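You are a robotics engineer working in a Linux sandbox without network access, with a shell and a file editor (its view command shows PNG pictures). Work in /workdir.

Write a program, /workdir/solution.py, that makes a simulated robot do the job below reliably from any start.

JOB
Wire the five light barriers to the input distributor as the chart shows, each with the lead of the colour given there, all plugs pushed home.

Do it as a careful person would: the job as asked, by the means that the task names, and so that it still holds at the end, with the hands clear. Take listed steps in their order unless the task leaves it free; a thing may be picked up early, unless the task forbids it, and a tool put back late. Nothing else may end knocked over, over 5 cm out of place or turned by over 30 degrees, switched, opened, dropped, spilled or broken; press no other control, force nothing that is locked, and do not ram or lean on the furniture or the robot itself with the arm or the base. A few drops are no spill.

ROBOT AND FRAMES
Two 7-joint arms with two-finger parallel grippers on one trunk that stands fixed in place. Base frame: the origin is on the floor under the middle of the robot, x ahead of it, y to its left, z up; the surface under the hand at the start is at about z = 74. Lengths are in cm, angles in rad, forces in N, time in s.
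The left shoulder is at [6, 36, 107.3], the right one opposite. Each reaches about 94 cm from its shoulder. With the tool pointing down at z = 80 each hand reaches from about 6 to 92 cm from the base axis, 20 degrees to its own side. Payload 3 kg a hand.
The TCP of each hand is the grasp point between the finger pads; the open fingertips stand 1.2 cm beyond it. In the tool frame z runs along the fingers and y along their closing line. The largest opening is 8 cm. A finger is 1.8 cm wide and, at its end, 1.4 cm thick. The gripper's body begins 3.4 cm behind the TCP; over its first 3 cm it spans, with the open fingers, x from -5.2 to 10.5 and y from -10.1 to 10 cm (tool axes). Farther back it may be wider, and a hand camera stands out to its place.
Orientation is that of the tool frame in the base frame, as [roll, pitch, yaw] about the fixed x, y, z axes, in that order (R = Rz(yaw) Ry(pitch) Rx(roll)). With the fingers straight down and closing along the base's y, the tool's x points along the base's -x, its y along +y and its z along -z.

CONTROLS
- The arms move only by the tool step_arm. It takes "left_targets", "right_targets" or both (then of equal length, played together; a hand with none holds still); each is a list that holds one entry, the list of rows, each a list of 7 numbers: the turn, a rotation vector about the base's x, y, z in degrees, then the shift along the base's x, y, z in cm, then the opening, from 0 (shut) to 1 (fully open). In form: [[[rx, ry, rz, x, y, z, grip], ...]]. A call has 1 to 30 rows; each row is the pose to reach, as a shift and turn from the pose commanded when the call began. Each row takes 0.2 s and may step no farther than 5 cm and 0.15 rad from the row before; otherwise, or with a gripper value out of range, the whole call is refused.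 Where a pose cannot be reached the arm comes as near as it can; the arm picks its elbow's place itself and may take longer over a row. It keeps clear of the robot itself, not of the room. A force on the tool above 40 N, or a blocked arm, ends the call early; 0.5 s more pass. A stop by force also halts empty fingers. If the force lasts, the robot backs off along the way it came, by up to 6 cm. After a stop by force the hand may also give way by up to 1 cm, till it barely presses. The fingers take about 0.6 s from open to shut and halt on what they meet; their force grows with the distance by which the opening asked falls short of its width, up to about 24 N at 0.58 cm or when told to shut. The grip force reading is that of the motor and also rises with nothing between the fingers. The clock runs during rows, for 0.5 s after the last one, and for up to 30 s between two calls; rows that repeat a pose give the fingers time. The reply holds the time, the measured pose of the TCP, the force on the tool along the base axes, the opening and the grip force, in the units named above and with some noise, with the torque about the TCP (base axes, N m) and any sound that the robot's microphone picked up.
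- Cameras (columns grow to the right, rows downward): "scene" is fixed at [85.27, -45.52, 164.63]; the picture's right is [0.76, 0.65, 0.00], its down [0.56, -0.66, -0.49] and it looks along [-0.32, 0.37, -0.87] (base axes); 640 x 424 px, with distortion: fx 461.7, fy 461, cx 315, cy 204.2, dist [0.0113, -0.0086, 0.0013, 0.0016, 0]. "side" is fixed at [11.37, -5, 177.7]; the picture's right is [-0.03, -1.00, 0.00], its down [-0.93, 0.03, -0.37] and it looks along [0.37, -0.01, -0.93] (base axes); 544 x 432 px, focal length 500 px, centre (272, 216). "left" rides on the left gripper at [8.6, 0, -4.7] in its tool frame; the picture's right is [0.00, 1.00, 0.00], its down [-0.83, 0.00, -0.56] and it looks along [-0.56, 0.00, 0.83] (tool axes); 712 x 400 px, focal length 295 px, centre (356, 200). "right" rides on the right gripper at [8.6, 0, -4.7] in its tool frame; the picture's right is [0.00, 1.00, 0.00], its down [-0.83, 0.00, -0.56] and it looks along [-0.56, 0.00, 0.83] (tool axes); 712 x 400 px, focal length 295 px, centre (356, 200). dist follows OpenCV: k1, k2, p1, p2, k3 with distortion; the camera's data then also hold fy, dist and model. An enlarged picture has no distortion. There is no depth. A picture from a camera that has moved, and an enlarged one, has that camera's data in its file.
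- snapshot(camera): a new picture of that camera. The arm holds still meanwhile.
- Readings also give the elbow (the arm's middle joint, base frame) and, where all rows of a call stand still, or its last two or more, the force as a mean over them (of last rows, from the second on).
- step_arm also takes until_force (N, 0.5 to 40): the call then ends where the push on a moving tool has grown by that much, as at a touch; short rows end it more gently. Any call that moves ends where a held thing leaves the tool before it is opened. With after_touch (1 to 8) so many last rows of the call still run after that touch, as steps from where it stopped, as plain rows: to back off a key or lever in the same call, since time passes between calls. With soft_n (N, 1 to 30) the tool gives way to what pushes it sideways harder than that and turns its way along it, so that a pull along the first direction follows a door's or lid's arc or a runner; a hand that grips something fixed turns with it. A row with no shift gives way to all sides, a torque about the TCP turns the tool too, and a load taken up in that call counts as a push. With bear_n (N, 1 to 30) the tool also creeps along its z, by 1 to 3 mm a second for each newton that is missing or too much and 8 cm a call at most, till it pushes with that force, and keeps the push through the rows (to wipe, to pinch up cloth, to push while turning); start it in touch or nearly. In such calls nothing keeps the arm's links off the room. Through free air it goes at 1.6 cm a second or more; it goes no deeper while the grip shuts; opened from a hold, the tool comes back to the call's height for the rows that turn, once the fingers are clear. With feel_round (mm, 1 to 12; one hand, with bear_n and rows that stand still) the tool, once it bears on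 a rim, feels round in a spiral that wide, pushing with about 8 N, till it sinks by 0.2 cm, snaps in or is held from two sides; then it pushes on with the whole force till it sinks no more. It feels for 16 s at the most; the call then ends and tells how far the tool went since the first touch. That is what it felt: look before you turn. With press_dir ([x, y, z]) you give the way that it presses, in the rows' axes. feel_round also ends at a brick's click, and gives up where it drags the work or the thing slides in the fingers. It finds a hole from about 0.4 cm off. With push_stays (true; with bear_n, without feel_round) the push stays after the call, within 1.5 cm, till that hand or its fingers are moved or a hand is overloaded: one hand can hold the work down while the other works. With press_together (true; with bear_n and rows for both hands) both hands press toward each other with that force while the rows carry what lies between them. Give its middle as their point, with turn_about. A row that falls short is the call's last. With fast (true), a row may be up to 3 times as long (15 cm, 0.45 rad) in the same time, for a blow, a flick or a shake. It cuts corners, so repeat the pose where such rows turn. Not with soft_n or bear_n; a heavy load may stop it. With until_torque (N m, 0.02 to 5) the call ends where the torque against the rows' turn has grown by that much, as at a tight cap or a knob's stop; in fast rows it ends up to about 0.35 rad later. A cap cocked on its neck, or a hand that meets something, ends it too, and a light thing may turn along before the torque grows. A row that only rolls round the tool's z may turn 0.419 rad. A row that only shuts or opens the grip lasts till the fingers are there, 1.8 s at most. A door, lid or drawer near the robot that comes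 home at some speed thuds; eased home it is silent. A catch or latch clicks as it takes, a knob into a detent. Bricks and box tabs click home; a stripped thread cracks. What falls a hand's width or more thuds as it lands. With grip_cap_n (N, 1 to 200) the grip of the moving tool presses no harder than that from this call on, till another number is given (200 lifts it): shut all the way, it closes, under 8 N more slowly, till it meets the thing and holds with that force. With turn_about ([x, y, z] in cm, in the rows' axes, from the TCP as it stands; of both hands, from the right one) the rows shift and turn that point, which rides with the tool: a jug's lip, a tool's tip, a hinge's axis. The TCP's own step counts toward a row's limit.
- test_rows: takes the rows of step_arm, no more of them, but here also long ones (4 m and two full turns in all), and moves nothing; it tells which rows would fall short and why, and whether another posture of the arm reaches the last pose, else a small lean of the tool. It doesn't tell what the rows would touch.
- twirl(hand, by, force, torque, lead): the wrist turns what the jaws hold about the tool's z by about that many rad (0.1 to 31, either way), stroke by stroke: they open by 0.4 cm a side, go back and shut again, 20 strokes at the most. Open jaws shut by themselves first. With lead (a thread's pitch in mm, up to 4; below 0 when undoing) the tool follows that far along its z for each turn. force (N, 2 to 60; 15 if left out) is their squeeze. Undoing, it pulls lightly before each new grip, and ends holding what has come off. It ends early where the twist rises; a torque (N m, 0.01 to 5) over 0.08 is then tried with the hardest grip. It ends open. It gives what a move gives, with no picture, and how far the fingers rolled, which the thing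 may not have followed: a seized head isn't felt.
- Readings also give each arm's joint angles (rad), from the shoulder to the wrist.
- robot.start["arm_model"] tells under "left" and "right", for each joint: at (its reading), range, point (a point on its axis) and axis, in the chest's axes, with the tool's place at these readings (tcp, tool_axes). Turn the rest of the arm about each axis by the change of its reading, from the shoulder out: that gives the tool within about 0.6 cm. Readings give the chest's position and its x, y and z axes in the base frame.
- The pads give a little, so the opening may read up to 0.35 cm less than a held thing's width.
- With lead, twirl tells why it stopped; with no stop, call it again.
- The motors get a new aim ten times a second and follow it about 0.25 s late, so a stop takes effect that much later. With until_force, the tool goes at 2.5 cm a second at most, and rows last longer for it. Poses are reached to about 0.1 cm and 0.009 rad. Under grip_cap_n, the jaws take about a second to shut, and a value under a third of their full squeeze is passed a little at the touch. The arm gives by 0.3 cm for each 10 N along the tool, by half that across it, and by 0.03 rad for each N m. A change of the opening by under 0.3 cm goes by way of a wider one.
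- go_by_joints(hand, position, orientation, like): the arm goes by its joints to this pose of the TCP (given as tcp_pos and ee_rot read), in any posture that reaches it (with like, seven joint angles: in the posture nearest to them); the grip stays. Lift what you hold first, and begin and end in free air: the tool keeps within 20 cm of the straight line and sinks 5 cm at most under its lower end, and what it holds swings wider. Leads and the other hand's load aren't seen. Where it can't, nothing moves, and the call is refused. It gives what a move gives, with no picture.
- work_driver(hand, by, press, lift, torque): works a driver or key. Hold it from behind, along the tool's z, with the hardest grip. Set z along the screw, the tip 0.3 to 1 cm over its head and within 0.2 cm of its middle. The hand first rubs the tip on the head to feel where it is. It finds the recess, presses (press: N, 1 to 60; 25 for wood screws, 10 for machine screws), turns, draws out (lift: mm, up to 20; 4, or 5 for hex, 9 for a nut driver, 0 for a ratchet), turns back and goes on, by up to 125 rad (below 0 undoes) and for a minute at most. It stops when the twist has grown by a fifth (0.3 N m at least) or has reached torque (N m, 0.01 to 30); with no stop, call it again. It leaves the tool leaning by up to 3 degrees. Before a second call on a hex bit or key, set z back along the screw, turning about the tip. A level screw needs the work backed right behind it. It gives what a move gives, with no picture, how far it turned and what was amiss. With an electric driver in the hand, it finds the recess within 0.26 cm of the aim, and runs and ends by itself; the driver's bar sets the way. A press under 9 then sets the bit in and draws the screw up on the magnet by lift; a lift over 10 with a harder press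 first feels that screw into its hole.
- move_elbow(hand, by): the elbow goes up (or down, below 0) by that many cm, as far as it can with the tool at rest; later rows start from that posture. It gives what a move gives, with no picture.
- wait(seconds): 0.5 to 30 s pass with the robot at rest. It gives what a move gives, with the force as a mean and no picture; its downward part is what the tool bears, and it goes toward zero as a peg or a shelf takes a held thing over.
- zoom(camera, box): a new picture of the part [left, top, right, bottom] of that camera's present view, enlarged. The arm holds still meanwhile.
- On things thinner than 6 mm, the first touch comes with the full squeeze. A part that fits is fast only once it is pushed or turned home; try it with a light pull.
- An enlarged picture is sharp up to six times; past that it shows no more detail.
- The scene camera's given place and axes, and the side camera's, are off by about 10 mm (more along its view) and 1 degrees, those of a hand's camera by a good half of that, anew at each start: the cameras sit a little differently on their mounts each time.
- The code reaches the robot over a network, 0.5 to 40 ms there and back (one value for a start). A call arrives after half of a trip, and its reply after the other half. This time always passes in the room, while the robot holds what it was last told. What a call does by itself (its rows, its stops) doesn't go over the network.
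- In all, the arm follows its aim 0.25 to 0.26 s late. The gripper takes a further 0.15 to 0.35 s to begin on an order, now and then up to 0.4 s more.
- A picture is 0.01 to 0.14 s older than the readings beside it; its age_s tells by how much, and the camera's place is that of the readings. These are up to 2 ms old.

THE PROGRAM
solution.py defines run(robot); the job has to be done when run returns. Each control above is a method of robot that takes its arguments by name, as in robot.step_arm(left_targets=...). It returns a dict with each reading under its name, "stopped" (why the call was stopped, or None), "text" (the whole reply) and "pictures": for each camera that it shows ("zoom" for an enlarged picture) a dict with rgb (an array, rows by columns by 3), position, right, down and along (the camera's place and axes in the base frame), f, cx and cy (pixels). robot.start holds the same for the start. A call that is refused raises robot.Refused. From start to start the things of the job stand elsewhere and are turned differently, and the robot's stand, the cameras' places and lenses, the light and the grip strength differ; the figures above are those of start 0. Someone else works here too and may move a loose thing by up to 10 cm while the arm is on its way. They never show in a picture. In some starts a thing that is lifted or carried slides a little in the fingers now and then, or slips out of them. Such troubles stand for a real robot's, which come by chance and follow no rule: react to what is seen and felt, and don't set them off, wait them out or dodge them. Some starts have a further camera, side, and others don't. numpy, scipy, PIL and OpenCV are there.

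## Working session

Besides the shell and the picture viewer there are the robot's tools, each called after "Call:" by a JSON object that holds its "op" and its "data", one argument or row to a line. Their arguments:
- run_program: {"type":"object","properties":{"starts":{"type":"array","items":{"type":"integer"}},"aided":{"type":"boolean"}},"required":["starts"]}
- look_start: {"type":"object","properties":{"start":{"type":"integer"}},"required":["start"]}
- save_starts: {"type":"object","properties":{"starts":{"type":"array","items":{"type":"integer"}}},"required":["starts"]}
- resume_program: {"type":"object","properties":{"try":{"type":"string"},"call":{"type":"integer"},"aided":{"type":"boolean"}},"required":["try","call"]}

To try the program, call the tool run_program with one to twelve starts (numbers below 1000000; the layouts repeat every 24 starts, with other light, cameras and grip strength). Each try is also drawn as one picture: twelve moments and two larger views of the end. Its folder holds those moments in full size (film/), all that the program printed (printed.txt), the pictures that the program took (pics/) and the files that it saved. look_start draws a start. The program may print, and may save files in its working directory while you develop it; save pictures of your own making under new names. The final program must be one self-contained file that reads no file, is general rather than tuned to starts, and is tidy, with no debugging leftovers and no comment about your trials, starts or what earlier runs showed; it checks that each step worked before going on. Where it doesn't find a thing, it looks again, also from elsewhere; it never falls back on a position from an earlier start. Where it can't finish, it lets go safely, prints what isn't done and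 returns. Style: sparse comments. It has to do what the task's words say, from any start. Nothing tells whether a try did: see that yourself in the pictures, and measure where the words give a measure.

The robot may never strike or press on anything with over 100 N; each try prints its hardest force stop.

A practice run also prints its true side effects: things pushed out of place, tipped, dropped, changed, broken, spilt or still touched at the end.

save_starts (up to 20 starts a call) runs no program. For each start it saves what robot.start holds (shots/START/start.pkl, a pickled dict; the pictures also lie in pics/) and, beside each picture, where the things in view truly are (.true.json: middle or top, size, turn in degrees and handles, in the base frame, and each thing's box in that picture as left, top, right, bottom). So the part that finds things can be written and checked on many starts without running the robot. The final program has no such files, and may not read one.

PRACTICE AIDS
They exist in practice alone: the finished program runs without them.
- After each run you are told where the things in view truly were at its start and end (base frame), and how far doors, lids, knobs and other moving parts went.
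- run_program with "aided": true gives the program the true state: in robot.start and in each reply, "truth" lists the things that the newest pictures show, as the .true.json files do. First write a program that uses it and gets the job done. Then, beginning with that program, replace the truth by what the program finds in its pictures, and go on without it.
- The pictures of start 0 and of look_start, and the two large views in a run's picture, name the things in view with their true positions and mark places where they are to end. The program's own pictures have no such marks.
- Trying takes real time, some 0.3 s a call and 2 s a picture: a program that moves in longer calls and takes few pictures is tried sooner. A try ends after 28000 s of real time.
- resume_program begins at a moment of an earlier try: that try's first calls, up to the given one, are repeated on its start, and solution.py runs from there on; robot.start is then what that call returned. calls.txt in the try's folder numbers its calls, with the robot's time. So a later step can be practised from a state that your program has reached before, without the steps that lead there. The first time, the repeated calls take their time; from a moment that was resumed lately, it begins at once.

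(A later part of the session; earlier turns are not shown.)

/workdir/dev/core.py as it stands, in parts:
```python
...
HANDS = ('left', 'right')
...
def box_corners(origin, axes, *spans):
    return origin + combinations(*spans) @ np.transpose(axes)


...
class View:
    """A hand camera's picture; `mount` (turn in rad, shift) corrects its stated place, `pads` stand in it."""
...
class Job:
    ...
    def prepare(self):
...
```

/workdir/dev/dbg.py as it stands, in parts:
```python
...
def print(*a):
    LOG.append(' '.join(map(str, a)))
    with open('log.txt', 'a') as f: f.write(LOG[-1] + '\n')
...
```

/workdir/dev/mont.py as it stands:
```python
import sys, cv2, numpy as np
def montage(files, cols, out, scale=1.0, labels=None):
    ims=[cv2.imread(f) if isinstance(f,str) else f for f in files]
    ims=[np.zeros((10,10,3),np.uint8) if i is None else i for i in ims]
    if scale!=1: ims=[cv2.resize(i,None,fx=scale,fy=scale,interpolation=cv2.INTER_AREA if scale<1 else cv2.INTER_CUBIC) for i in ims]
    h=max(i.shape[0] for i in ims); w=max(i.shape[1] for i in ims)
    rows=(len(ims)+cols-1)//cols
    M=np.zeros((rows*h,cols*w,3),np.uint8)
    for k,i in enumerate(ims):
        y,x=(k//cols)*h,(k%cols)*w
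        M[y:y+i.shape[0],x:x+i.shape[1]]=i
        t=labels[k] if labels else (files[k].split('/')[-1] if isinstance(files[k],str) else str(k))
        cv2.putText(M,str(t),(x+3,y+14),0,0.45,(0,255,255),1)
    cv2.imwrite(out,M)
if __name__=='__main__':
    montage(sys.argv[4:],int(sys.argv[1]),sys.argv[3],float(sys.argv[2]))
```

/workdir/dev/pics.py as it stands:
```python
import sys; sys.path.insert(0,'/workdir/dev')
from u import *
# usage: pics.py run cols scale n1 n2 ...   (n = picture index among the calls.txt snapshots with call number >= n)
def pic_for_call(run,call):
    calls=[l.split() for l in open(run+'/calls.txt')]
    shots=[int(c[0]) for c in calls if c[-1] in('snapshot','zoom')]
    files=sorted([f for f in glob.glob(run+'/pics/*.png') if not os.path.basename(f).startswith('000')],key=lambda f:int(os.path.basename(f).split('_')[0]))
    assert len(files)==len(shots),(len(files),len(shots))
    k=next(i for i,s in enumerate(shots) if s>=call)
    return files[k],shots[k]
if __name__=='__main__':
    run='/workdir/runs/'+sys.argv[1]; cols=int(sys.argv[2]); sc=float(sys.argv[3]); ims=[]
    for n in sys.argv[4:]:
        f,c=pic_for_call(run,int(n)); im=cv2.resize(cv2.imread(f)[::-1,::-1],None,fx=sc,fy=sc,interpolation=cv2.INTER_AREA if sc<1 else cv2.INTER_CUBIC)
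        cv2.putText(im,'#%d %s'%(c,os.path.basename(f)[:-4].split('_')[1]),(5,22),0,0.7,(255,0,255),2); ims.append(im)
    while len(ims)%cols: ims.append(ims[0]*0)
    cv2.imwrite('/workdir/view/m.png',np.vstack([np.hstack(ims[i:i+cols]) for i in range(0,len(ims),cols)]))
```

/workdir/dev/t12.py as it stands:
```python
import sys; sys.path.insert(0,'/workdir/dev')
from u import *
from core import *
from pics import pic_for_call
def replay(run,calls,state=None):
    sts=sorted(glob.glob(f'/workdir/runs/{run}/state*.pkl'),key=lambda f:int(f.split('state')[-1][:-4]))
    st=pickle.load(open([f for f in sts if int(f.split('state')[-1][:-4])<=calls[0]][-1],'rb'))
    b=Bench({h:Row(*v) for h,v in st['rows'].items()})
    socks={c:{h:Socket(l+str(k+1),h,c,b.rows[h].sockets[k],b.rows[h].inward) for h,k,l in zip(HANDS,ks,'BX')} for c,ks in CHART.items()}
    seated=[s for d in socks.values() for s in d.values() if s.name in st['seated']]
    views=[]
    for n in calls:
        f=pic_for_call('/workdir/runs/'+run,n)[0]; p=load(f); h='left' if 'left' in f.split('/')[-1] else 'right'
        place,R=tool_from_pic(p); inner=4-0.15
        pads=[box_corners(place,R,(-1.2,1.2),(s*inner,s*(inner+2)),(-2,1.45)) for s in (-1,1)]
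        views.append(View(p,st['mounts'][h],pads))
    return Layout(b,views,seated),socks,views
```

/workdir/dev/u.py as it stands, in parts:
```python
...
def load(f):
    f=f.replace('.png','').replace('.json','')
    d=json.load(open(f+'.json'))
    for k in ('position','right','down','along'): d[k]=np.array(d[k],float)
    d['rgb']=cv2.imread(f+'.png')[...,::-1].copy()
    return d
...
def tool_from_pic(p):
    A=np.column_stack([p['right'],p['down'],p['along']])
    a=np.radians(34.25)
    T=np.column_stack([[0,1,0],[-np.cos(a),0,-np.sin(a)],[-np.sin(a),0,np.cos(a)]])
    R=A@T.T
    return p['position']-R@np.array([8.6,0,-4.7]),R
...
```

View /workdir/view/m.png

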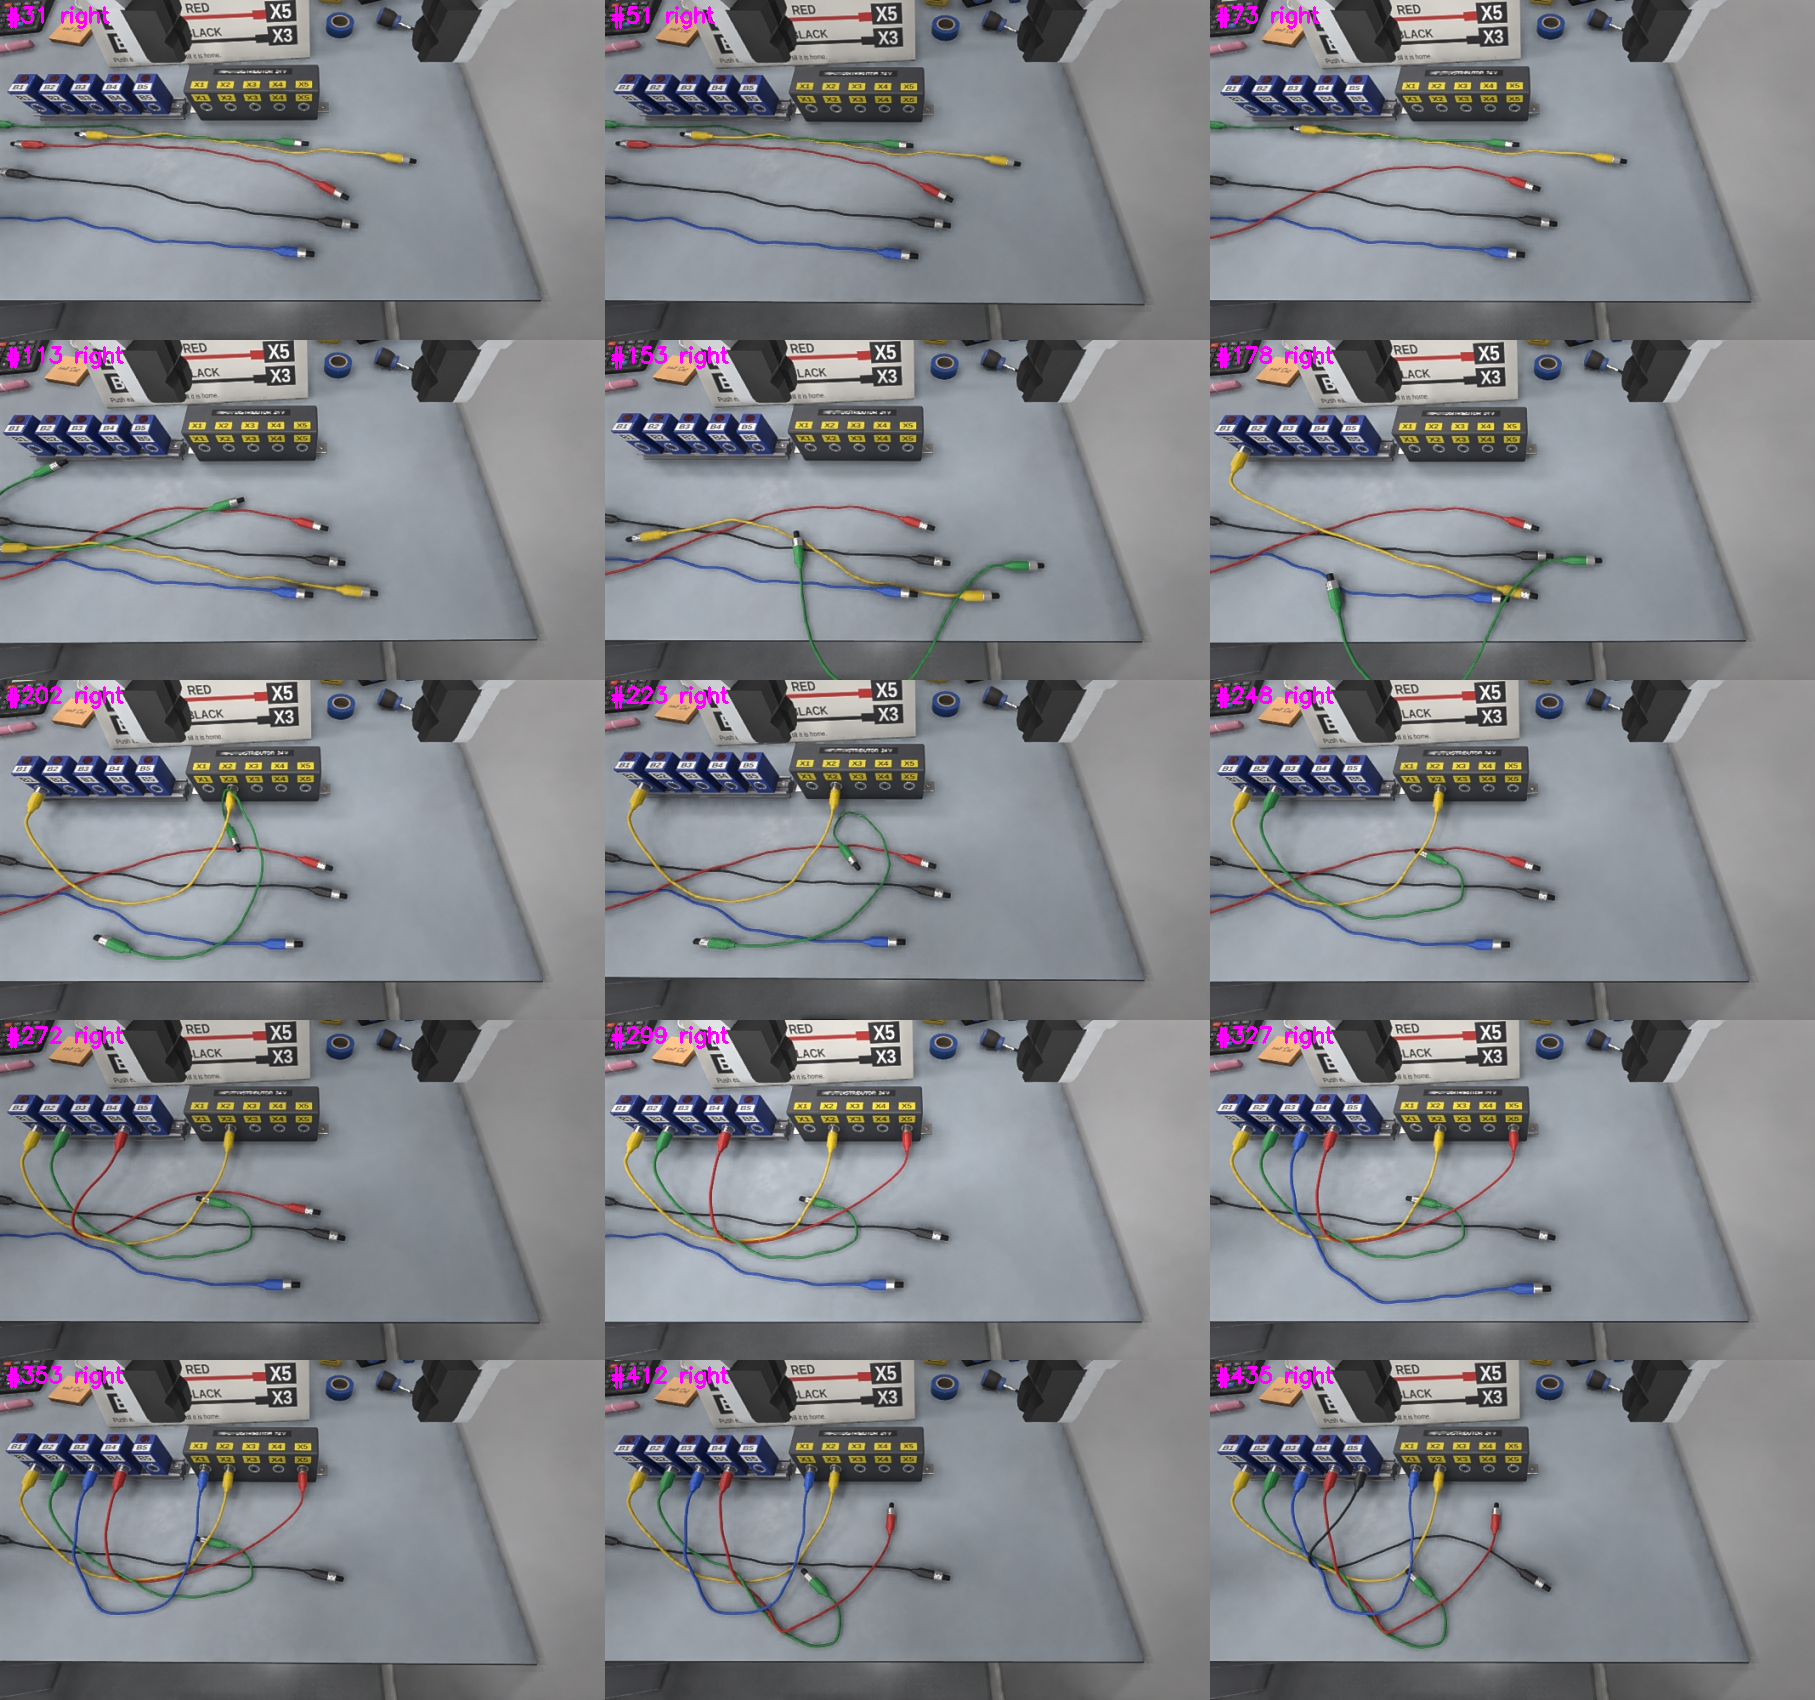

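```bash
cd /workdir; cat dev/t21.py; cat dev/dbg.py; sed -n '/def lying_over/,/def [a-z_]*(self.*):$/p' solution.py | head -40; sed -n '/^class Job/,/def look_down_on/p' solution.py
```

```text
from t12 import *
run=sys.argv[1]; L,socks,V=replay(run,list(map(int,sys.argv[2:]))); L.guess_missing()
for st in sorted(possible_steps(L,socks,set(COLOURS)),key=lambda s:s.cost): print(describe(L,st))


import pickle, time, traceback, os
LIMIT = 40
RESUME = None
AIDED = False
TRACK = []
import builtins
LOG = []
def print(*a):
    LOG.append(' '.join(map(str, a)))
    with open('log.txt', 'a') as f: f.write(LOG[-1] + '\n')
def _f(job, p): return '(%.1f %.1f %.1f)' % tuple(job.bench.local(p))
class Stop(Exception): pass
class Dbg(Job):
    n = 0
    def __init__(self, robot):
        super().__init__(robot)
        self.calls = 0
        job = self
        class R:
            start = robot.start; Refused = robot.Refused
            def __getattr__(s, name):
                def call(**kw):
                    r = getattr(robot, name)(**kw); job.calls += 1
                    extra = [l for l in r['text'].split('\n') if l.startswith(('heard', 'the left', 'the right')) or 'short' in l]
                    if name == 'step_arm' and (r['stopped'] or extra) and 'heard: snap' not in extra and not (kw.get('until_force') == 2 and 'as much' in (r['stopped'] or '') and len(extra) == 0):
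                        h = 'left' if 'left_targets' in kw else 'right'
                        print('   #%d' % job.calls, h[0], [k for k in kw if 'targets' not in k], r[h + '_tcp_pos'], r[h + '_ft_force'], r[h + '_grip_width'], (r['stopped'] or '')[8:75], [e.replace('tool went since the first touch','')[:110] for e in extra if not e.startswith('stopped')])
                    job.last = r
                    if 'left_elbow' in r: TRACK.append((job.calls, name, r['clock'], {h: (r[h + '_joint angles'], r[h + '_elbow'], r[h + '_tcp_pos'], r[h + '_ee_rot']) for h in HANDS}))
                    return r
                return call
        self.arms.robot = R()
    def state(self):
        pickle.dump(dict(rows={h: (r.centre, r.yaw, r.pitch) for h, r in self.bench.rows.items()}, mounts=self.arms.mounts,
                         seated=[s.name for s in self.seated], calls=self.calls), open('state%03d.pkl' % self.calls, 'wb'))
    def show(self, tag):
        L = self.layout
        print(tag, '#%d t=%.0f' % (self.calls, self.arms.reply['clock']), ' '.join('%s(%.0f,%.0f,%.0f|%.2f)' % (p.colour[:3], *self.bench.local(p.middle)[:2], p.yaw, p.quality) for p in sorted(L.loose, key=lambda p: p.colour)), 'MISSING %s' % L.missing() if L.missing() else '')
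    def survey(self):
        self.state()
        v = super().survey(); self.show('SURVEY')
        return v
    def look_down_on(self, hand, point):
        v = super().look_down_on(hand, point); print('   close #%d' % self.calls, _f(self, point), 'from', _f(self, v.place))
        return v
    def choose_step(self):
        st = super().choose_step()
        if not st: self.show('NO STEP')
        self.n += 1
        if LIMIT and self.n > LIMIT: raise Stop()
        return st
    def perform(self, st):
        g = st.grasp
        print('STEP %.1f %s %s %s s%.1f k%.0f p%.0f r%.0f d%.2f c%.1f' % (st.cost, '/'.join(st.key), st.socket.name if st.socket else '', _f(self, g.plug.middle), g.along, g.skew, g.pitch, g.roll, g.depth, g.cost)
              + (' tow %s>%s rest %s' % (_f(self, st.tow[0]), _f(self, st.tow[1]), _f(self, st.tow[2].middle)) if st.tow else '') + (' to %s %.0f' % (_f(self, st.pose.place), st.pose.angles[0]) if st.pose else ''))
        return super().perform(st)
    def lower(self, hand, pose):
        r = super().lower(hand, pose)
        if abs(r) > 0.12: print('   lower #%d left %.2f' % (self.calls, r))
        return r
    def straddle(self, g):
        opener = self.arms.open_slowly
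        def spy(hand, *a, **k):
            self.arms.look(hand); opener(hand, *a, **k); print('   RAKE #%d z %.2f' % (self.calls, self.arms.pose(hand).place[2] - g.taking_pose().place[2]), self.arms.opening(hand))
        self.arms.open_slowly = spy
        try: super().straddle(g)
        finally: del self.arms.open_slowly
    def truth_held(self, grasp, tag):
        if not AIDED or grasp.on_cable: return
        r = self.arms.robot.snapshot(camera=grasp.hand); pose = self.arms.pose(grasp.hand)
        ts = [t for t in (r.get('truth') or []) if t['name'] == grasp.plug.colour + ' plug']
        if not ts: print('   truth', tag, 'none'); return
        t = min(ts, key=lambda t: math.dist(t['centre'], pose.place))
        sign = 1 if abs(grasp.skew) < 90 else -1
        want = pose.place + grasp.depth * pose.axes[:, 2] + sign * (grasp.along - 2.65) * heading(pose.angles[0])
        e = (np.array(t['centre']) - want) @ turn('z', pose.angles[0])
        print('   truth %s err %.2f %.2f %.2f tilt %s span %s w %.2f' % (tag, *e, t['tilt'], t['foot_top_z'], self.arms.opening(grasp.hand)))
    def pick(self, g):
        if self.held: print('   second', _f(self, g.plug.middle), 'yaw %.0f s%.1f k%.0f p%.0f r%.0f d%.2f c%.1f' % (g.plug.yaw, g.along, g.skew, g.pitch, g.roll, g.depth, g.cost))
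        super().pick(g)
        if not g.on_cable and not 1.28 < self.arms.opening(g.hand) < 1.43: print('   picked w', self.arms.opening(g.hand))
    def push_home(self, grasp, socket, force):
        self.truth_held(grasp, 'before')
        t = self.arms.reply['clock']
        r = super().push_home(grasp, socket, force)
        if 'snap' not in self.arms.sounds:
            v = self.arms.look(grasp.hand); self.arms.look_closely(grasp.hand, v, socket.outline(2))
        print('   push #%d' % self.calls, 'snap' in self.arms.sounds, 'sank %.2f' % r, 'off', np.round(self.arms.pose(grasp.hand).place - grasp.seating_pose(socket).place, 2), 'w', self.arms.opening(grasp.hand), 'pitch %.1f' % grasp.pitch)
        return r
    def push_to_stop(self, hand, socket):
        a = self.arms; p, f = a.pose(hand).place, a.reply[hand + '_ft_force']; s = 'snap' in a.sounds
        super().push_to_stop(hand, socket)
        print('   STOP', socket.name, s, 'extra %.2f' % ((a.pose(hand).place - p) @ socket.direction), 'side', (a.pose(hand).place - p)[1:], f, a.reply[hand + '_ft_force'], 'w', a.opening(hand))
    def gaps(self):
        self.state()
        judge = Matcher.judge; out = []
        def spy(m, plug):
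            s = judge(m, plug); out.append('%.2f' % s.quality); return s
        Matcher.judge = spy
        g = super().gaps(); Matcher.judge = judge
        print('GAPS #%d' % self.calls, ' '.join('%s %.2f' % (s.name, v) for (h, s), v in g.items()), '| least q', min([o for o in out if float(o) > 0.1] or ['-']))
        return g
    def press_in(self, hand, socket, gap):
        print('PRESS_IN', socket.name, gap); super().press_in(hand, socket, gap)
def run(robot):
    global AIDED; AIDED = 'truth' in robot.start
    np.set_printoptions(precision=2, suppress=True, linewidth=200)
    job = Dbg(robot)
    try:
        if RESUME:
            job.calls = RESUME['calls']; job.arms.mounts = {h: np.array(m) for h, m in RESUME['mounts'].items()}
            job.bench = job.arms.bench = Bench({h: Row(*v) for h, v in RESUME['rows'].items()})
            for colour, ks in {'yellow': (0, 1), 'green': (1, 3), 'blue': (2, 0), 'red': (3, 4), 'black': (4, 2)}.items():
                job.sockets[colour] = {}
                for h, k, l in zip(HANDS, ks, 'BX'):
                    row = job.bench.rows[h]; s = Socket(l + str(k + 1), h, colour, row.sockets[k], row.inward)
                    job.sockets[colour][h] = s
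                    if s.name in RESUME['seated']: job.seated.append(s)
        else:
            job.prepare()
        job.wire()
    except (Mishap, Stop, robot.Refused) as reason:
        print(f'Stopped: {reason}.')
    except Exception:
        traceback.print_exc(); print(traceback.format_exc())
    job.finish()
    pickle.dump(TRACK, open('track.pkl', 'wb'))
    builtins.print(' '.join(l.split()[2].replace('/left/', '<').replace('/right/', '>') for l in LOG if l.startswith('STEP') and '/seat' not in l), '| seats', sum(l.startswith('STEP') and '/seat' in l for l in LOG), 'pushes', sum(l.startswith('   push') for l in LOG), 'rakes', sum('RAKE' in l for l in LOG), 'leant', sum('leant' in l for l in LOG))
    for l in LOG:
        if l.startswith(('Trying', 'Stopped', 'Not done', 'All ten', 'PRESS', 'Traceback', 'NO STEP')): builtins.print(l[:400])
    def lying_over(self, colour):
        """The colours of the other leads that cross on top of this one."""
        cells = self.bench.index(self.traces[colour])
        return {other for other in self.unfinished() if other != colour
                and np.clip(self.cables[other][cells] - self.cables[colour][cells] - 0.1, 0, 1).sum() > 0.5}

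    def on_a_cable(self, plug):
class Job:
    def __init__(self, robot):
        self.arms = Arms(robot)
        self.bench = self.layout = None
        self.sockets = {}
        self.seated, self.proud, self.spoilt, self.held = [], [], [], []
        self.attempts = collections.Counter()

    def bench_pose(self, hand, inward, outward, height, pitch=0.0):
        return Pose(self.bench.world([inward, SIDE[hand] * outward, height]), self.bench.yaw, pitch)

    def look_from(self, poses):
        self.arms.move_both({hand: [pose] for hand, pose in poses.items()}, rest=2)
        return {hand: self.arms.look(hand) for hand in poses}

    def find_devices(self):
        """Both rows of sockets, each under the name of the hand on its side, and the barriers' hand."""
        rows = {}
        for ahead, aside, height in ((50, -3, 102), (42, -3, 108), (58, -3, 104), (48, 8, 108), (48, -14, 108)):
            views = self.look_from({hand: Pose([ahead, aside + 16 * SIDE[hand], height], 0, -14) for hand in HANDS})
            for blue, hands in ((True, HANDS), (False, HANDS[::-1])):
                for hand in hands:
                    rows[blue] = rows.get(blue) or find_row(views[hand], blue)
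            if all(rows.values()):
                blue_left = bool(rows[True].centre[1] > rows[False].centre[1])
                return {'left': rows[blue_left], 'right': rows[not blue_left]}, HANDS[not blue_left]
        raise Mishap('the light barriers and the distributor were not both found')

    def measure_devices(self, rows):
        """Measures the sockets and the cameras' mounts together; returns each row's sockets by number."""
        arms, sightings, numbered = self.arms, [], dict.fromkeys(HANDS)
        arms.bench = Bench(rows)
        for count, (yaw, pitch, roll, distance) in enumerate(MEASURING_VIEWS * 2, 1):
            views = self.look_from({hand: viewing_pose(row.centre, distance, row.yaw + yaw, pitch, roll)
                                    for hand, row in rows.items()})
            for hand, index in itertools.product(HANDS, range(5)):
                pixel = ring_pixel(views[hand], rows[hand], rows[hand].sockets[index])
                if pixel is not None:
                    sightings.append((hand, views[hand].picture, index, pixel))
            rows, arms.mounts, error = adjust(sightings, rows, arms.mounts)
            if count < len(MEASURING_VIEWS) or error > 0.4:
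                continue
            for hand, row in rows.items():
                if numbered[hand] is None:
                    labels = box_corners(row.centre, turn('z', row.yaw), [0], (-3 * row.pitch, 3 * row.pitch), (-2, 4))
                    numbered[hand] = read_labels(arms.look_closely(hand, views[hand], labels), row)
            if (all(order is not None for order in numbered.values())
                    and all(sum(sighting[0] == hand for sighting in sightings) >= 22 for hand in HANDS)):
                self.bench = Bench(rows)
                return {hand: rows[hand].sockets[numbered[hand]] for hand in HANDS}
        raise Mishap('the sockets could not be measured and their labels read')

    def read_wiring(self):
        bench = self.bench
        board = grid(bench.world([13, 0, 0]), bench.axes @ [0.47, 0, 0.88], np.arange(36, -9, -0.07),
                     bench.axes[:, 1], np.arange(30, -30, -0.07))
        for place in ((-10, 14, 42, -18), (-5, 15, 46, -8), (-16, 16, 36, -26)):
            for hand, view in self.look_from({hand: self.bench_pose(hand, *place) for hand in HANDS}).items():
                zoomed = self.arms.look_closely(hand, view, board[60:-60:20, 40:-40:20])
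                wiring = read_chart(zoomed, board) or read_chart(view, board)
                if wiring:
                    return wiring
        raise Mishap('the wiring chart could not be read')

    def prepare(self):
        rows, barrier_hand = self.find_devices()
        numbered = self.measure_devices(rows)
        for colour, (barrier, port) in self.read_wiring().items():
            self.sockets[colour] = {}
            for hand, row in self.bench.rows.items():
                index, letter = (barrier, 'B') if hand == barrier_hand else (port, 'X')
                self.sockets[colour][hand] = Socket(f'{letter}{index + 1}', hand, colour, numbered[hand][index],
                                                    row.inward)

    def survey(self):
        views = []
        self.arms.grip = dict.fromkeys(HANDS, 1.0)
        for place in SURVEY_VIEWS:
            views += self.look_from({hand: self.bench_pose(hand, *place) for hand in HANDS}).values()
            self.layout = Layout(self.bench, views, self.seated, self.spoilt)
            if not self.layout.missing():
                break
        return views

    def look_down_on(self, hand, point):
```

```bash
cd /workdir; cat dev/t12.py; cat dev/u.py | head -40; ls dev
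```

```text
import sys; sys.path.insert(0,'/workdir/dev')
from u import *
from core import *
from pics import pic_for_call
def replay(run,calls,state=None):
    sts=sorted(glob.glob(f'/workdir/runs/{run}/state*.pkl'),key=lambda f:int(f.split('state')[-1][:-4]))
    st=pickle.load(open([f for f in sts if int(f.split('state')[-1][:-4])<=calls[0]][-1],'rb'))
    b=Bench({h:Row(*v) for h,v in st['rows'].items()})
    socks={c:{h:Socket(l+str(k+1),h,c,b.rows[h].sockets[k],b.rows[h].inward) for h,k,l in zip(HANDS,ks,'BX')} for c,ks in CHART.items()}
    seated=[s for d in socks.values() for s in d.values() if s.name in st['seated']]
    views=[]
    for n in calls:
        f=pic_for_call('/workdir/runs/'+run,n)[0]; p=load(f); h='left' if 'left' in f.split('/')[-1] else 'right'
        place,R=tool_from_pic(p); inner=4-0.15
        pads=[box_corners(place,R,(-1.2,1.2),(s*inner,s*(inner+2)),(-2,1.45)) for s in (-1,1)]
        views.append(View(p,st['mounts'][h],pads))
    return Layout(b,views,seated),socks,views
import json, cv2, numpy as np, sys, glob, os
sys.path.insert(0,'/workdir/dev'); sys.path.insert(0,'/workdir')
from mont import montage
np.set_printoptions(precision=2,suppress=True,linewidth=170)
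def load(f):
    f=f.replace('.png','').replace('.json','')
    d=json.load(open(f+'.json'))
    for k in ('position','right','down','along'): d[k]=np.array(d[k],float)
    d['rgb']=cv2.imread(f+'.png')[...,::-1].copy()
    return d
def ray(p,u,v):
    d=p['along']+p['right']*(u-p['cx'])/p['f']+p['down']*(v-p['cy'])/p['f']
    return d/np.linalg.norm(d)
def tri(obs):
    A=np.zeros((3,3));b=np.zeros(3)
    for p,u,v in obs:
        d=ray(p,u,v);M=np.eye(3)-np.outer(d,d);A+=M;b+=M@p['position']
    return np.linalg.solve(A,b)
def onz(p,u,v,z):
    d=ray(p,u,v);return p['position']+d*(z-p['position'][2])/d[2]
def onx(p,u,v,x):
    d=ray(p,u,v);return p['position']+d*(x-p['position'][0])/d[0]
def lastrun(): return sorted(glob.glob('/workdir/runs/*'),key=lambda s:int(os.path.basename(s).split('_')[0]))[-1]
def tool_from_pic(p):
    A=np.column_stack([p['right'],p['down'],p['along']])
    a=np.radians(34.25)
    T=np.column_stack([[0,1,0],[-np.cos(a),0,-np.sin(a)],[-np.sin(a),0,np.cos(a)]])
    R=A@T.T
    return p['position']-R@np.array([8.6,0,-4.7]),R
PROFILE=[(0,0.35),(0.15,0.45),(1.2,0.45),(1.2,0.75),(2.4,0.75),(4.9,0.75),(5.3,0.45),(6.1,0.32)]
def draw_plug(v,im,tip,d,col=(0,0,255),sc=1):
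    e1=np.cross(d,[0,0,1.]);e1/=np.linalg.norm(e1);e2=np.cross(d,e1)
    a=np.linspace(0,2*np.pi,60)
    for s,r in PROFILE:
        P=tip-s*d+r*(np.outer(np.cos(a),e1)+np.outer(np.sin(a),e2))
        cv2.polylines(im,[(((v.project(P)+0.5)*sc-0.5)*16).astype(np.int32)],True,col,1,cv2.LINE_AA,4)
import pickle
def data(s):
    import core
    d=pickle.load(open(glob.glob(f'/workdir/runs/01[01]_start{s}/data.pkl')[0],'rb'))
base.py
build.sh
bury.py
core.py
dbg.py
e1.py
e2.py
e3.py
e4.py
e5.py
ed.py
exp_common.py
gapcal.py
gapcal2.py
hook.py
latch.py
latch2.py
layouts.py
log.sh
mont.py
pics.py
resume.py
t1.py
t10.py
t11.py
t12.py
t13.py
t14.py
t15.py
t16.py
t17.py
t18.py
t19.py
t2.py
t20.py
t21.py
t22.py
t3.py
t4.py
t5.py
t6.py
t7.py
t8.py
t9.py
tilt.py
track.py
u.py
unplug.py
```

```bash
cd /workdir/dev; cat > mkstate.py <<'E'
# usage: mkstate.py run call:seated,seated ...   rebuilds the measured state of a clean run from its pictures
from t12 import *
run=sys.argv[1]
files=sorted([f for f in glob.glob(f'/workdir/runs/{run}/pics/*.png') if not os.path.basename(f).startswith('000')],key=lambda f:int(os.path.basename(f).split('_')[0]))
class A:
    mounts={h:np.zeros(6) for h in HANDS}
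    def move_both(s,*a,**k): pass
    def look(s,h):
        f=files.pop(0); assert h in f,(f,h); p=load(f); place,R=tool_from_pic(p); inner=4-0.15
        return View(p,s.mounts[h],[box_corners(place,R,(-1.2,1.2),(q*inner,q*(inner+2)),(-2,1.45)) for q in (-1,1)])
    def look_closely(s,h,v,pts):
        f=files.pop(0); assert 'zoom' in f; return View(load(f),s.mounts[h])
j=Job.__new__(Job); j.arms=A(); j.sockets={}; j.prepare()
print({c:[s.name for s in d.values()] for c,d in j.sockets.items()},{h:r.centre for h,r in j.bench.rows.items()})
for a in sys.argv[2:]:
    c,s=a.split(':')
    pickle.dump(dict(rows={h:(r.centre,r.yaw,r.pitch) for h,r in j.bench.rows.items()},mounts=j.arms.mounts,seated=[x for x in s.split(',') if x],calls=int(c)),open(f'/workdir/runs/{run}/state{int(c):03d}.pkl','wb'))
E
python3 mkstate.py 034_start134 150: 175:B1 199:B1,X2 220:B1,X2 245:B1,X2,B2 269:B1,X2,B2,B4 296:B1,X2,B2,B4,X5 324:B1,X2,B2,B4,X5,B3 350:B1,X2,B2,B4,X5,B3,X1
awk '$4=="snapshot"{printf "%s ",$1}' ../runs/034_start134/calls.txt; echo
grep -n "def describe" -A12 u.py t12.py | head -30
```

```text
{'yellow': ['B1', 'X2'], 'green': ['B2', 'X4'], 'blue': ['B3', 'X1'], 'red': ['B4', 'X5'], 'black': ['B5', 'X3']} {'left': array([70.01,  4.11, 78.14]), 'right': array([ 69.87, -23.45,  78.04])}
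2 3 6 7 9 10 12 13 15 16 18 19 21 22 26 27 30 31 34 37 50 51 54 57 72 73 76 80 91 94 112 113 117 120 132 136 146 147 152 153 156 159 177 178 182 185 201 202 205 222 223 227 230 247 248 251 254 271 272 276 279 298 299 303 306 326 327 331 334 352 353 356 380 381 385 386 390 391 405 406 411 412 415 418 434 435 439 442 460 461 464 467 485 486 489 515 516 519 522 541 542 
u.py:61:def describe(L,st):
u.py-62-    g=st.grasp; b=L.bench; f=lambda p:'(%.0f %.0f %.0f)'%tuple(b.local(p))
u.py-63-    return '%.1f %s %s s%.1f k%.0f p%.0f r%.0f d%.2f c%.1f'%(st.cost,'/'.join(st.key),f(g.plug.middle),g.along,g.skew,g.pitch,g.roll,g.depth,g.cost)+(' tow %s>%s rest %s'%(f(st.tow[0]),f(st.tow[1]),f(st.tow[2].middle)) if st.tow else '')+(' to %s %.0f'%(f(st.pose.place),st.pose.angles[0]) if st.pose else '')
```

```bash
cd /workdir/dev; for c in "152 153 156" "177 178 182" "222 223 227" "247 248 251" "271 272 276" "298 299 303" "326 327 331" "352 353 356"; do echo "== $c"; python3 t21.py 034_start134 $c | head -7; done
```

```text
== 152 153 156
17.5 yellow/left/seat (-15 19 1) s3.7 k-20 p0 r0 d0.96 c2.2
17.5 red/left/seat (-22 27 1) s3.7 k-20 p0 r0 d0.68 c0.8
21.0 yellow/right/seat (-24 -32 1) s3.7 k0 p0 r0 d0.96 c1.4
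22.6 blue/left/seat (-18 33 1) s3.7 k0 p0 r0 d0.68 c0.0
22.7 black/left/seat (-12 28 1) s3.7 k0 p0 r0 d0.68 c0.0
23.7 red/right/seat (-13 -23 1) s3.7 k0 p0 r0 d0.68 c0.1
24.4 green/left/lay (-18 -5 1) s1.9 k0 p0 r0 d0.96 c2.6 to (-6 34 2) 79
== 177 178 182
12.7 yellow/right/seat (-23 -23 1) s3.4 k20 p0 r0 d0.96 c5.4
14.5 red/left/seat (-22 28 1) s3.7 k-20 p0 r0 d0.68 c1.0
15.8 red/right/seat (-13 -23 1) s3.7 k0 p0 r0 d0.68 c0.2
19.2 black/right/seat (-18 -25 1) s3.7 k0 p0 r0 d0.96 c1.4
21.6 green/right/seat (-19 -32 1) s3.7 k0 p0 r0 d0.68 c0.0
24.0 green/left/seat (-24 4 1) s3.7 k0 p0 r0 d0.96 c1.4
24.7 green/left/lay (-24 4 1) s3.5 k0 p0 r0 d0.96 c1.5 to (-25 33 2) 95
== 222 223 227
9.8 green/left/seat (-25 5 1) s3.0 k-10 p0 r0 d0.68 c1.5
13.0 red/left/seat (-22 28 1) s3.7 k-20 p0 r0 d0.68 c1.0
17.5 green/right/seat (-11 -12 1) s3.0 k-32 p4 r0 d0.68 c3.6
20.2 blue/right/seat (-25 -18 1) s3.7 k0 p0 r0 d0.68 c0.0
21.2 red/right/seat (-13 -23 1) s3.7 k0 p0 r0 d0.68 c0.1
25.5 black/left/seat (-12 28 1) s3.7 k0 p0 r-4 d0.68 c0.3
27.8 blue/left/seat (-17 34 1) s3.7 k0 p0 r0 d0.68 c0.0
== 247 248 251
11.8 green/right/lay (-12 -9 1) s4.3 k0 p0 r0 d0.96 c11.7 to (-21 -10 2) 66
14.5 red/left/seat (-22 28 1) s3.7 k-20 p0 r0 d0.68 c0.9
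17.4 blue/left/seat (-17 34 1) s3.7 k0 p0 r0 d0.68 c0.0
19.1 red/right/seat (-13 -23 1) s3.7 k0 p0 r0 d0.68 c0.1
19.2 blue/right/seat (-25 -18 1) s3.7 k0 p0 r0 d0.68 c0.0
19.8 black/left/seat (-12 28 1) s3.7 k0 p0 r-4 d0.68 c0.3
21.2 black/right/seat (-18 -25 1) s3.7 k0 p0 r0 d0.68 c0.0
== 271 272 276
12.0 red/right/seat (-14 -21 1) s3.7 k0 p0 r0 d0.68 c0.0
13.4 blue/left/seat (-17 34 1) s3.7 k0 p0 r0 d0.68 c0.0
17.0 blue/right/seat (-25 -18 1) s3.7 k0 p0 r0 d0.68 c0.0
17.3 black/left/seat (-12 28 1) s3.7 k0 p0 r-4 d0.68 c0.3
19.6 black/right/seat (-18 -25 1) s3.7 k0 p0 r0 d0.68 c0.0
26.0 green/right/lay (-13 -8 1) s3.5 k0 p0 r0 d0.96 c11.9 to (-20 -8 2) 77
40.3 yellow/right/lay (-2 -10 4) s3.7 k0 p0 r0 d0.60 c0.0 to (-23 -11 1) -103
== 298 299 303
12.1 green/right/lay (-13 -8 1) s4.3 k0 p0 r0 d0.96 c12.2 to (-22 -9 2) 77
13.4 blue/left/seat (-17 34 1) s3.7 k0 p0 r0 d0.68 c0.0
15.8 black/left/seat (-12 28 1) s3.7 k0 p0 r-4 d0.68 c0.3
17.1 blue/right/seat (-25 -18 1) s3.7 k0 p0 r0 d0.68 c0.0
17.7 black/right/seat (-18 -25 1) s3.7 k0 p0 r0 d0.68 c0.0
39.4 yellow/right/lay (-2 -10 4) s3.7 k0 p0 r0 d0.60 c0.0 to (-23 -13 1) -103
40.2 red/right/lay (-2 -22 4) s3.7 k0 p0 r0 d0.60 c0.0 to (-23 -28 1) -103
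== 326 327 331
15.6 blue/right/seat (-26 -24 1) s3.7 k0 p0 r0 d0.68 c0.0
17.3 black/left/seat (-12 28 1) s3.7 k0 p0 r-4 d0.68 c0.3
19.0 black/right/seat (-18 -25 1) s3.7 k0 p0 r0 d0.68 c0.0
26.1 green/right/lay (-13 -8 1) s4.3 k0 p0 r0 d0.96 c12.2 to (-22 -9 2) 77
39.7 yellow/right/lay (-2 -10 4) s3.7 k0 p0 r0 d0.60 c0.0 to (-23 -13 1) -103
== 352 353 356
12.2 green/right/lay (-13 -8 1) s4.3 k-20 p0 r0 d0.96 c12.5 to (-23 -9 2) 77
15.8 black/left/seat (-12 28 1) s3.7 k0 p0 r-4 d0.68 c0.3
17.4 black/right/seat (-18 -25 1) s3.7 k0 p0 r0 d0.68 c0.0
38.1 yellow/right/lay (-2 -10 4) s3.7 k0 p0 r0 d0.60 c0.0 to (-24 -13 1) -104
39.4 blue/right/lay (-2 -5 4) s3.7 k0 p0 r0 d0.60 c0.0 to (-21 -22 1) -100
```

```bash
cd /workdir; sed -n '/^class Layout/,/^# -----/p' solution.py; sed -n '/^def taking_costs/,/^def plan_sliding/p' solution.py; grep -ln "def freeing_steps\|def plan_sliding" src/*
```

```text
class Layout:
    """Where the loose plugs and the cables lie, each part taken from its steepest view; `spoilt` are failed grasps."""

    def __init__(self, bench, views, seated, spoilt=()):
        self.bench, self.seated, self.spoilt = bench, list(seated), spoilt
        self.loose, self.unseen = [], []
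        evidences = self.evidences = [Evidence(view, bench, [plug.outline(0.3) for plug in seated]) for view in views]
        level = bench.cells + 0.3 * UP
        hidden = np.array([~e.view.shows(level, 15) | (e.view.sample(level, e.valid) < 0.5) for e in evidences])
        slants = 9 * hidden + [flat_distance(level, view.place) / (view.place[2] - TABLE) + 0.01 * view.place[2]
                               for view in views]
        flaws = slants + 4 * ndimage.uniform_filter(hidden.astype(float), (1, 19, 19))
        self.area = (bench.local(level)[..., 0] < 4) & ~hidden.all(axis=0)
        for plug in self.candidates((flaws < flaws.min(axis=0) + 0.1) & self.area, 0.42):
            self.loose.append(plug)
        for evidence, plug in itertools.product(evidences, self.loose):
            for kind, points in plug.parts(0.3):
                fill_hull(evidence.shares[plug.colour], evidence.view.project(points), 0)
                if kind != BODY:
                    fill_hull(evidence.shares['black'], evidence.view.project(points), 0)
        self.cables = {colour: np.choose(slants.argmin(axis=0), [e.view.sample(level, e.shares[colour])
                                                                 * e.view.shows(level) for e in evidences])
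                       for colour in COLOURS}
        self.traces = {colour: self.trace(colour) for colour in COLOURS if self.ends(colour)}
        self.mend_black()
        self.any_cable = np.max(list(self.cables.values()), axis=0)
        self.foreign = {colour: np.max([share for other, share in self.cables.items() if other != colour], axis=0)
                        for colour in COLOURS}
        self.room = {colour: CELL * ndimage.distance_transform_edt(self.foreign[colour] < 0.4) for colour in COLOURS}
        self.aloft = np.max([np.zeros(bench.shape)] + [self.cables[plug.colour] * (
            flat_distance(level, plug.at(PLUG_LENGTH)) < ARCH_LENGTH) for plug in seated], axis=0)

    def candidates(self, regions, quality):
        """Plugs not yet known that the views show, each in its region, with that quality or better; best first."""
        found = [plug for evidence, region in zip(self.evidences, regions) for colour in self.missing()
                 for plug in find_plugs(evidence, self.bench, colour, region)]
        for plug in sorted(found, key=lambda plug: -plug.quality):
            if (plug.quality > quality and plug.colour in self.missing()
                    and all(math.dist(plug.middle, other.middle) > (3 if other.colour == plug.colour else 1.1)
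                            for other in self.loose + self.unseen)):
                yield plug

    def mend_black(self):
        """Takes the shadows beside other leads out of the black cable's map, and fills it in over the plugs' noses."""
        course, fronts, others = np.zeros((3, *self.bench.shape), np.uint8)
        course[self.bench.index(self.traces.get('black', np.empty((0, 3))))] = 1
        others[np.max([self.cables[colour] for colour in TINTS], axis=0) > 0.3] = 1
        for plug in self.loose:
            self.bench.draw(fronts, plug.outline(kinds=(NOSE, COLLAR)), 1)
            self.bench.draw(others, plug.outline(), 1)
        near, black = ndimage.distance_transform_edt(course == 0), self.cables['black']
        apart = (black > 0.85) & (CELL * ndimage.distance_transform_edt(others == 0) > 1)
        apart = ndimage.binary_propagation(apart & (near >= 2.5), mask=black > 0.85) & (near >= 2.5)
        self.cables['black'] = np.maximum(black * (apart | (near < 2.5)), fronts * (near < 1.5))

    def unfinished(self):
        return [colour for colour in COLOURS if sum(plug.colour == colour for plug in self.seated) < 2]

    def ends(self, colour):
        return [plug for plug in self.loose + self.seated + self.unseen if plug.colour == colour]

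    def missing(self):
        return [colour for colour in COLOURS if len(self.ends(colour)) < 2]

    def other_end(self, plug):
        return next((other for other in self.ends(plug.colour) if other is not plug), None)

    def trace(self, colour):
        """The cable's course from the first of its known ends to the second, or as far as it is seen."""
        boots = [self.bench.index(plug.at(PLUG_LENGTH + 0.3)) for plug in self.ends(colour)]
        own, hidden = np.clip(1.5 * np.array([self.cables[colour], np.max(list(self.cables.values()), axis=0)]), 0, 1)
        costs, before = cheapest_paths(1 + (1 - own) * (14 - 9 * hidden), boots[0])
        if len(boots) == 2:
            path = [np.ravel_multi_index(boots[1], own.shape)]
        else:
            away = np.linalg.norm(self.bench.cells - self.bench.cells[boots[0]], axis=2)
            path = [np.argmax(3.5 * away.ravel() - costs)]
        while before[path[-1]] >= 0:
            path.append(before[path[-1]])
        return self.bench.cells.reshape(-1, 3)[path[::-1]]

    def course_from(self, plug):
        return self.traces[plug.colour][::1 if self.ends(plug.colour)[0] is plug else -1]

    def guess_missing(self):
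        """Puts a stand-in for each unseen plug where a view hints at it, or else where its cable would end."""
        for plug in self.candidates(itertools.repeat(self.area), 0.3):
            self.unseen.append(plug)
            self.traces[plug.colour] = self.trace(plug.colour)
        for colour in self.missing():
            course = self.traces.get(colour, [])
            if len(course) > 30:
                direction = unit(course[-1] - course[-20])
                rest = max(CABLE_LENGTH - np.linalg.norm(np.diff(course[::5], axis=0), axis=1).sum(), 1)
                self.traces[colour] = np.vstack([course, course[-1] + np.outer(np.arange(CELL, rest, CELL), direction)])
                self.unseen.append(Plug(colour, self.traces[colour][-1] + PLUG_LENGTH * direction + PLUG_RADIUS * UP,
                                        direction))

    def lying_over(self, colour):
        """The colours of the other leads that cross on top of this one."""
        cells = self.bench.index(self.traces[colour])
        return {other for other in self.unfinished() if other != colour
                and np.clip(self.cables[other][cells] - self.cables[colour][cells] - 0.1, 0, 1).sum() > 0.5}

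    def on_a_cable(self, plug):
        """Whether another lead's cable crosses the plug, so that it may not lie level."""
        axis = plug.at(np.arange(0.6, 5.2, 0.3)[:, None])
        return any(distance_to(axis, course).min() < 0.35
                   for colour, course in self.traces.items() if colour != plug.colour)

    def heights(self, without):
        """A map of how high the solid things stand, but for one plug."""
        heights = self.bench.heights.copy()
        for plug in self.loose + self.seated:
            if plug is not without:
                top = np.zeros_like(heights)
                for _, points in plug.parts():
                    self.bench.draw(top, points, float(points[:, 2].max() - TABLE))
                np.maximum(heights, top, out=heights)
        return heights


# ---------------------------------------------------------------- grasps
def taking_costs(layout, colour, points, yaws, hand):
    """How hard a plug of that colour would be for the hand to take up at these places."""
    bench = layout.bench
    inward, leftward, _ = np.moveaxis(bench.local(points), -1, 0)
    lengthwise = points + np.array([-1.5, 0, 1.7, 3.5])[:, None, None] * heading(yaws)
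    room = (layout.room[colour][bench.index(lengthwise)] + np.array([0.5, 0, 0.4, 1.0])[:, None]).min(axis=0)
    costs = (crampedness(bench, points) + beyond(-inward, 24.5) + beyond(inward, -3) + beyond(np.abs(leftward), 38.0)
             + beyond(-SIDE[hand] * leftward, OVERREACH - 4)
             + (1.2 if layout.seated else 0.5) * beyond(3.2, room) + 2 * beyond(1.7, room))
    for other in layout.loose:
        if other.colour != colour:
            costs = costs + 1.5 * beyond(4.5, flat_distance(points, other.middle))
    angles = np.column_stack([yaws, np.zeros((len(yaws), 2))])
    return costs + np.minimum(arm_strain(hand, points, angles)[0], 4)


def resting_costs(layout, colour, points, yaws, hand):
    """How bad these places are for a plug to wait until that hand seats it."""
    return taking_costs(layout, colour, points, yaws, hand) + 0.45 * exposure(layout.bench, points)


def stretch_costs(layout, colour, starts, ends):
    """How much a straight cable between these places lies on the other leads, above all on their plugs."""
    directions, lengths = unit((ends - starts) * [1, 1, 0]), flat_distance(ends, starts)[:, None]

    def along_and_aside(points):
        offsets = points - starts[:, None]
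        return (offsets * directions[:, None]).sum(axis=2), np.cross(directions[:, None], offsets)[..., 2]

    costs = np.zeros(len(ends))
    for other in set(layout.traces) & set(layout.unfinished()) - {colour}:
        plugs = np.array([plug.at(2.8) for plug in layout.ends(other)])
        along, aside = along_and_aside(plugs)
        gaps = np.hypot(along - np.clip(along, 2, lengths - 2), aside)
        costs += (0.5 * beyond(3.2, gaps) + 3 * beyond(1.7, gaps)).sum(axis=1)
        along, aside = along_and_aside(layout.traces[other][::12])
        aside = aside * (along > 0) * (along < lengths)
        crosses = (aside.min(axis=1) < 0) & (aside.max(axis=1) > 0)
        costs += crosses * (2.0 if crampedness(layout.bench, plugs).max() > 2 else 0.4)
    return costs


def laying_poses(layout, grasp, points, yaws):
    """Places and yaws of the hand that holds the plug at these points and yaws, and their costs."""
    angles = np.column_stack([yaws + grasp.reversal, np.full((len(yaws), 2), [grasp.pitch, grasp.roll])])
    places = points + (3.5 - grasp.along) * heading(yaws) - (grasp.depth + 0.1) * tool_axes(angles)[..., 2]
    strain, hand_yaws = arm_strain(grasp.hand, places, angles)
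    body, fingers = clearances(layout.bench, layout.heights(grasp.plug), places, angles, np.full(len(yaws), 2.6))
    return places, hand_yaws, (np.minimum(strain, 100) + 50 * ((body < 0.5) | (fingers < 0.02))
                               + 0.004 * np.abs(hand_yaws - grasp.taking_pose().angles[0]))


def plan_laying(layout, grasp, anchor, taker):
    """The pose in which to put the held plug down so that its cable lies straight, and how bad the lead then lies."""
    bench, colour = layout.bench, grasp.plug.colour
    points = bench.world(combinations(np.arange(-27, -2), SIDE[grasp.hand] * np.arange(-8, 40, 1.5), [PLUG_RADIUS]))
    if anchor is None:
        start = grasp.plug.at(LEAD_SPAN - 10)
    else:
        start = anchor.at(PLUG_LENGTH + 10) if anchor in layout.seated else anchor.middle
    away, distance = unit((points - start) * [1, 1, 0]), flat_distance(points, start)
    turns, starts = yaw_of(away), np.broadcast_to(start, points.shape)
    places, yaws, costs = laying_poses(layout, grasp, points, turns)
    if anchor in layout.seated:
        costs += 0.06 * beyond(38, distance) + 10 * beyond(distance, 38)
    elif anchor is not None:
        starts = points - np.minimum(distance, LEAD_SPAN)[:, None] * away
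        costs += 0.25 * beyond(LEAD_SPAN, distance)
        costs += resting_costs(layout, colour, starts, turns + 180, other_hand(taker))
    costs += resting_costs(layout, colour, points, turns, taker) + stretch_costs(layout, colour, starts, points)
    best = (costs + 0.03 * flat_distance(points, grasp.plug.middle)).argmin()
    return Pose(places[best], yaws[best], grasp.pitch, grasp.roll), costs[best]


def plan_spreading(layout, grasps):
    """The poses in which both hands put a lead down straight."""
    bench, colour = layout.bench, grasps[0].plug.colour
    left, right, centre = combinations(np.arange(-26, -2), np.arange(-26, -2), np.arange(-9, 10, 1.5)).T
    half = np.sqrt(LEAD_SPAN ** 2 - (left - right) ** 2) / 2
    ends = {hand: bench.world(np.column_stack([inward, centre + SIDE[hand] * half, np.full(len(half), PLUG_RADIUS)]))
            for hand, inward in zip(HANDS, (left, right))}
    costs, choices = stretch_costs(layout, colour, *ends.values()), []
    for grasp in grasps:
        points = ends[grasp.hand]
        turns = yaw_of(points - ends[other_hand(grasp.hand)])
        places, yaws, hand_costs = laying_poses(layout, grasp, points, turns)
        costs += hand_costs + resting_costs(layout, colour, points, turns, grasp.hand)
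        choices.append((places, yaws))
    best = costs.argmin()
    return [Pose(places[best], yaws[best], grasp.pitch, grasp.roll) for grasp, (places, yaws) in zip(grasps, choices)]


def plan_sliding(layout, grasp, taker):
src/h_plans.py
```

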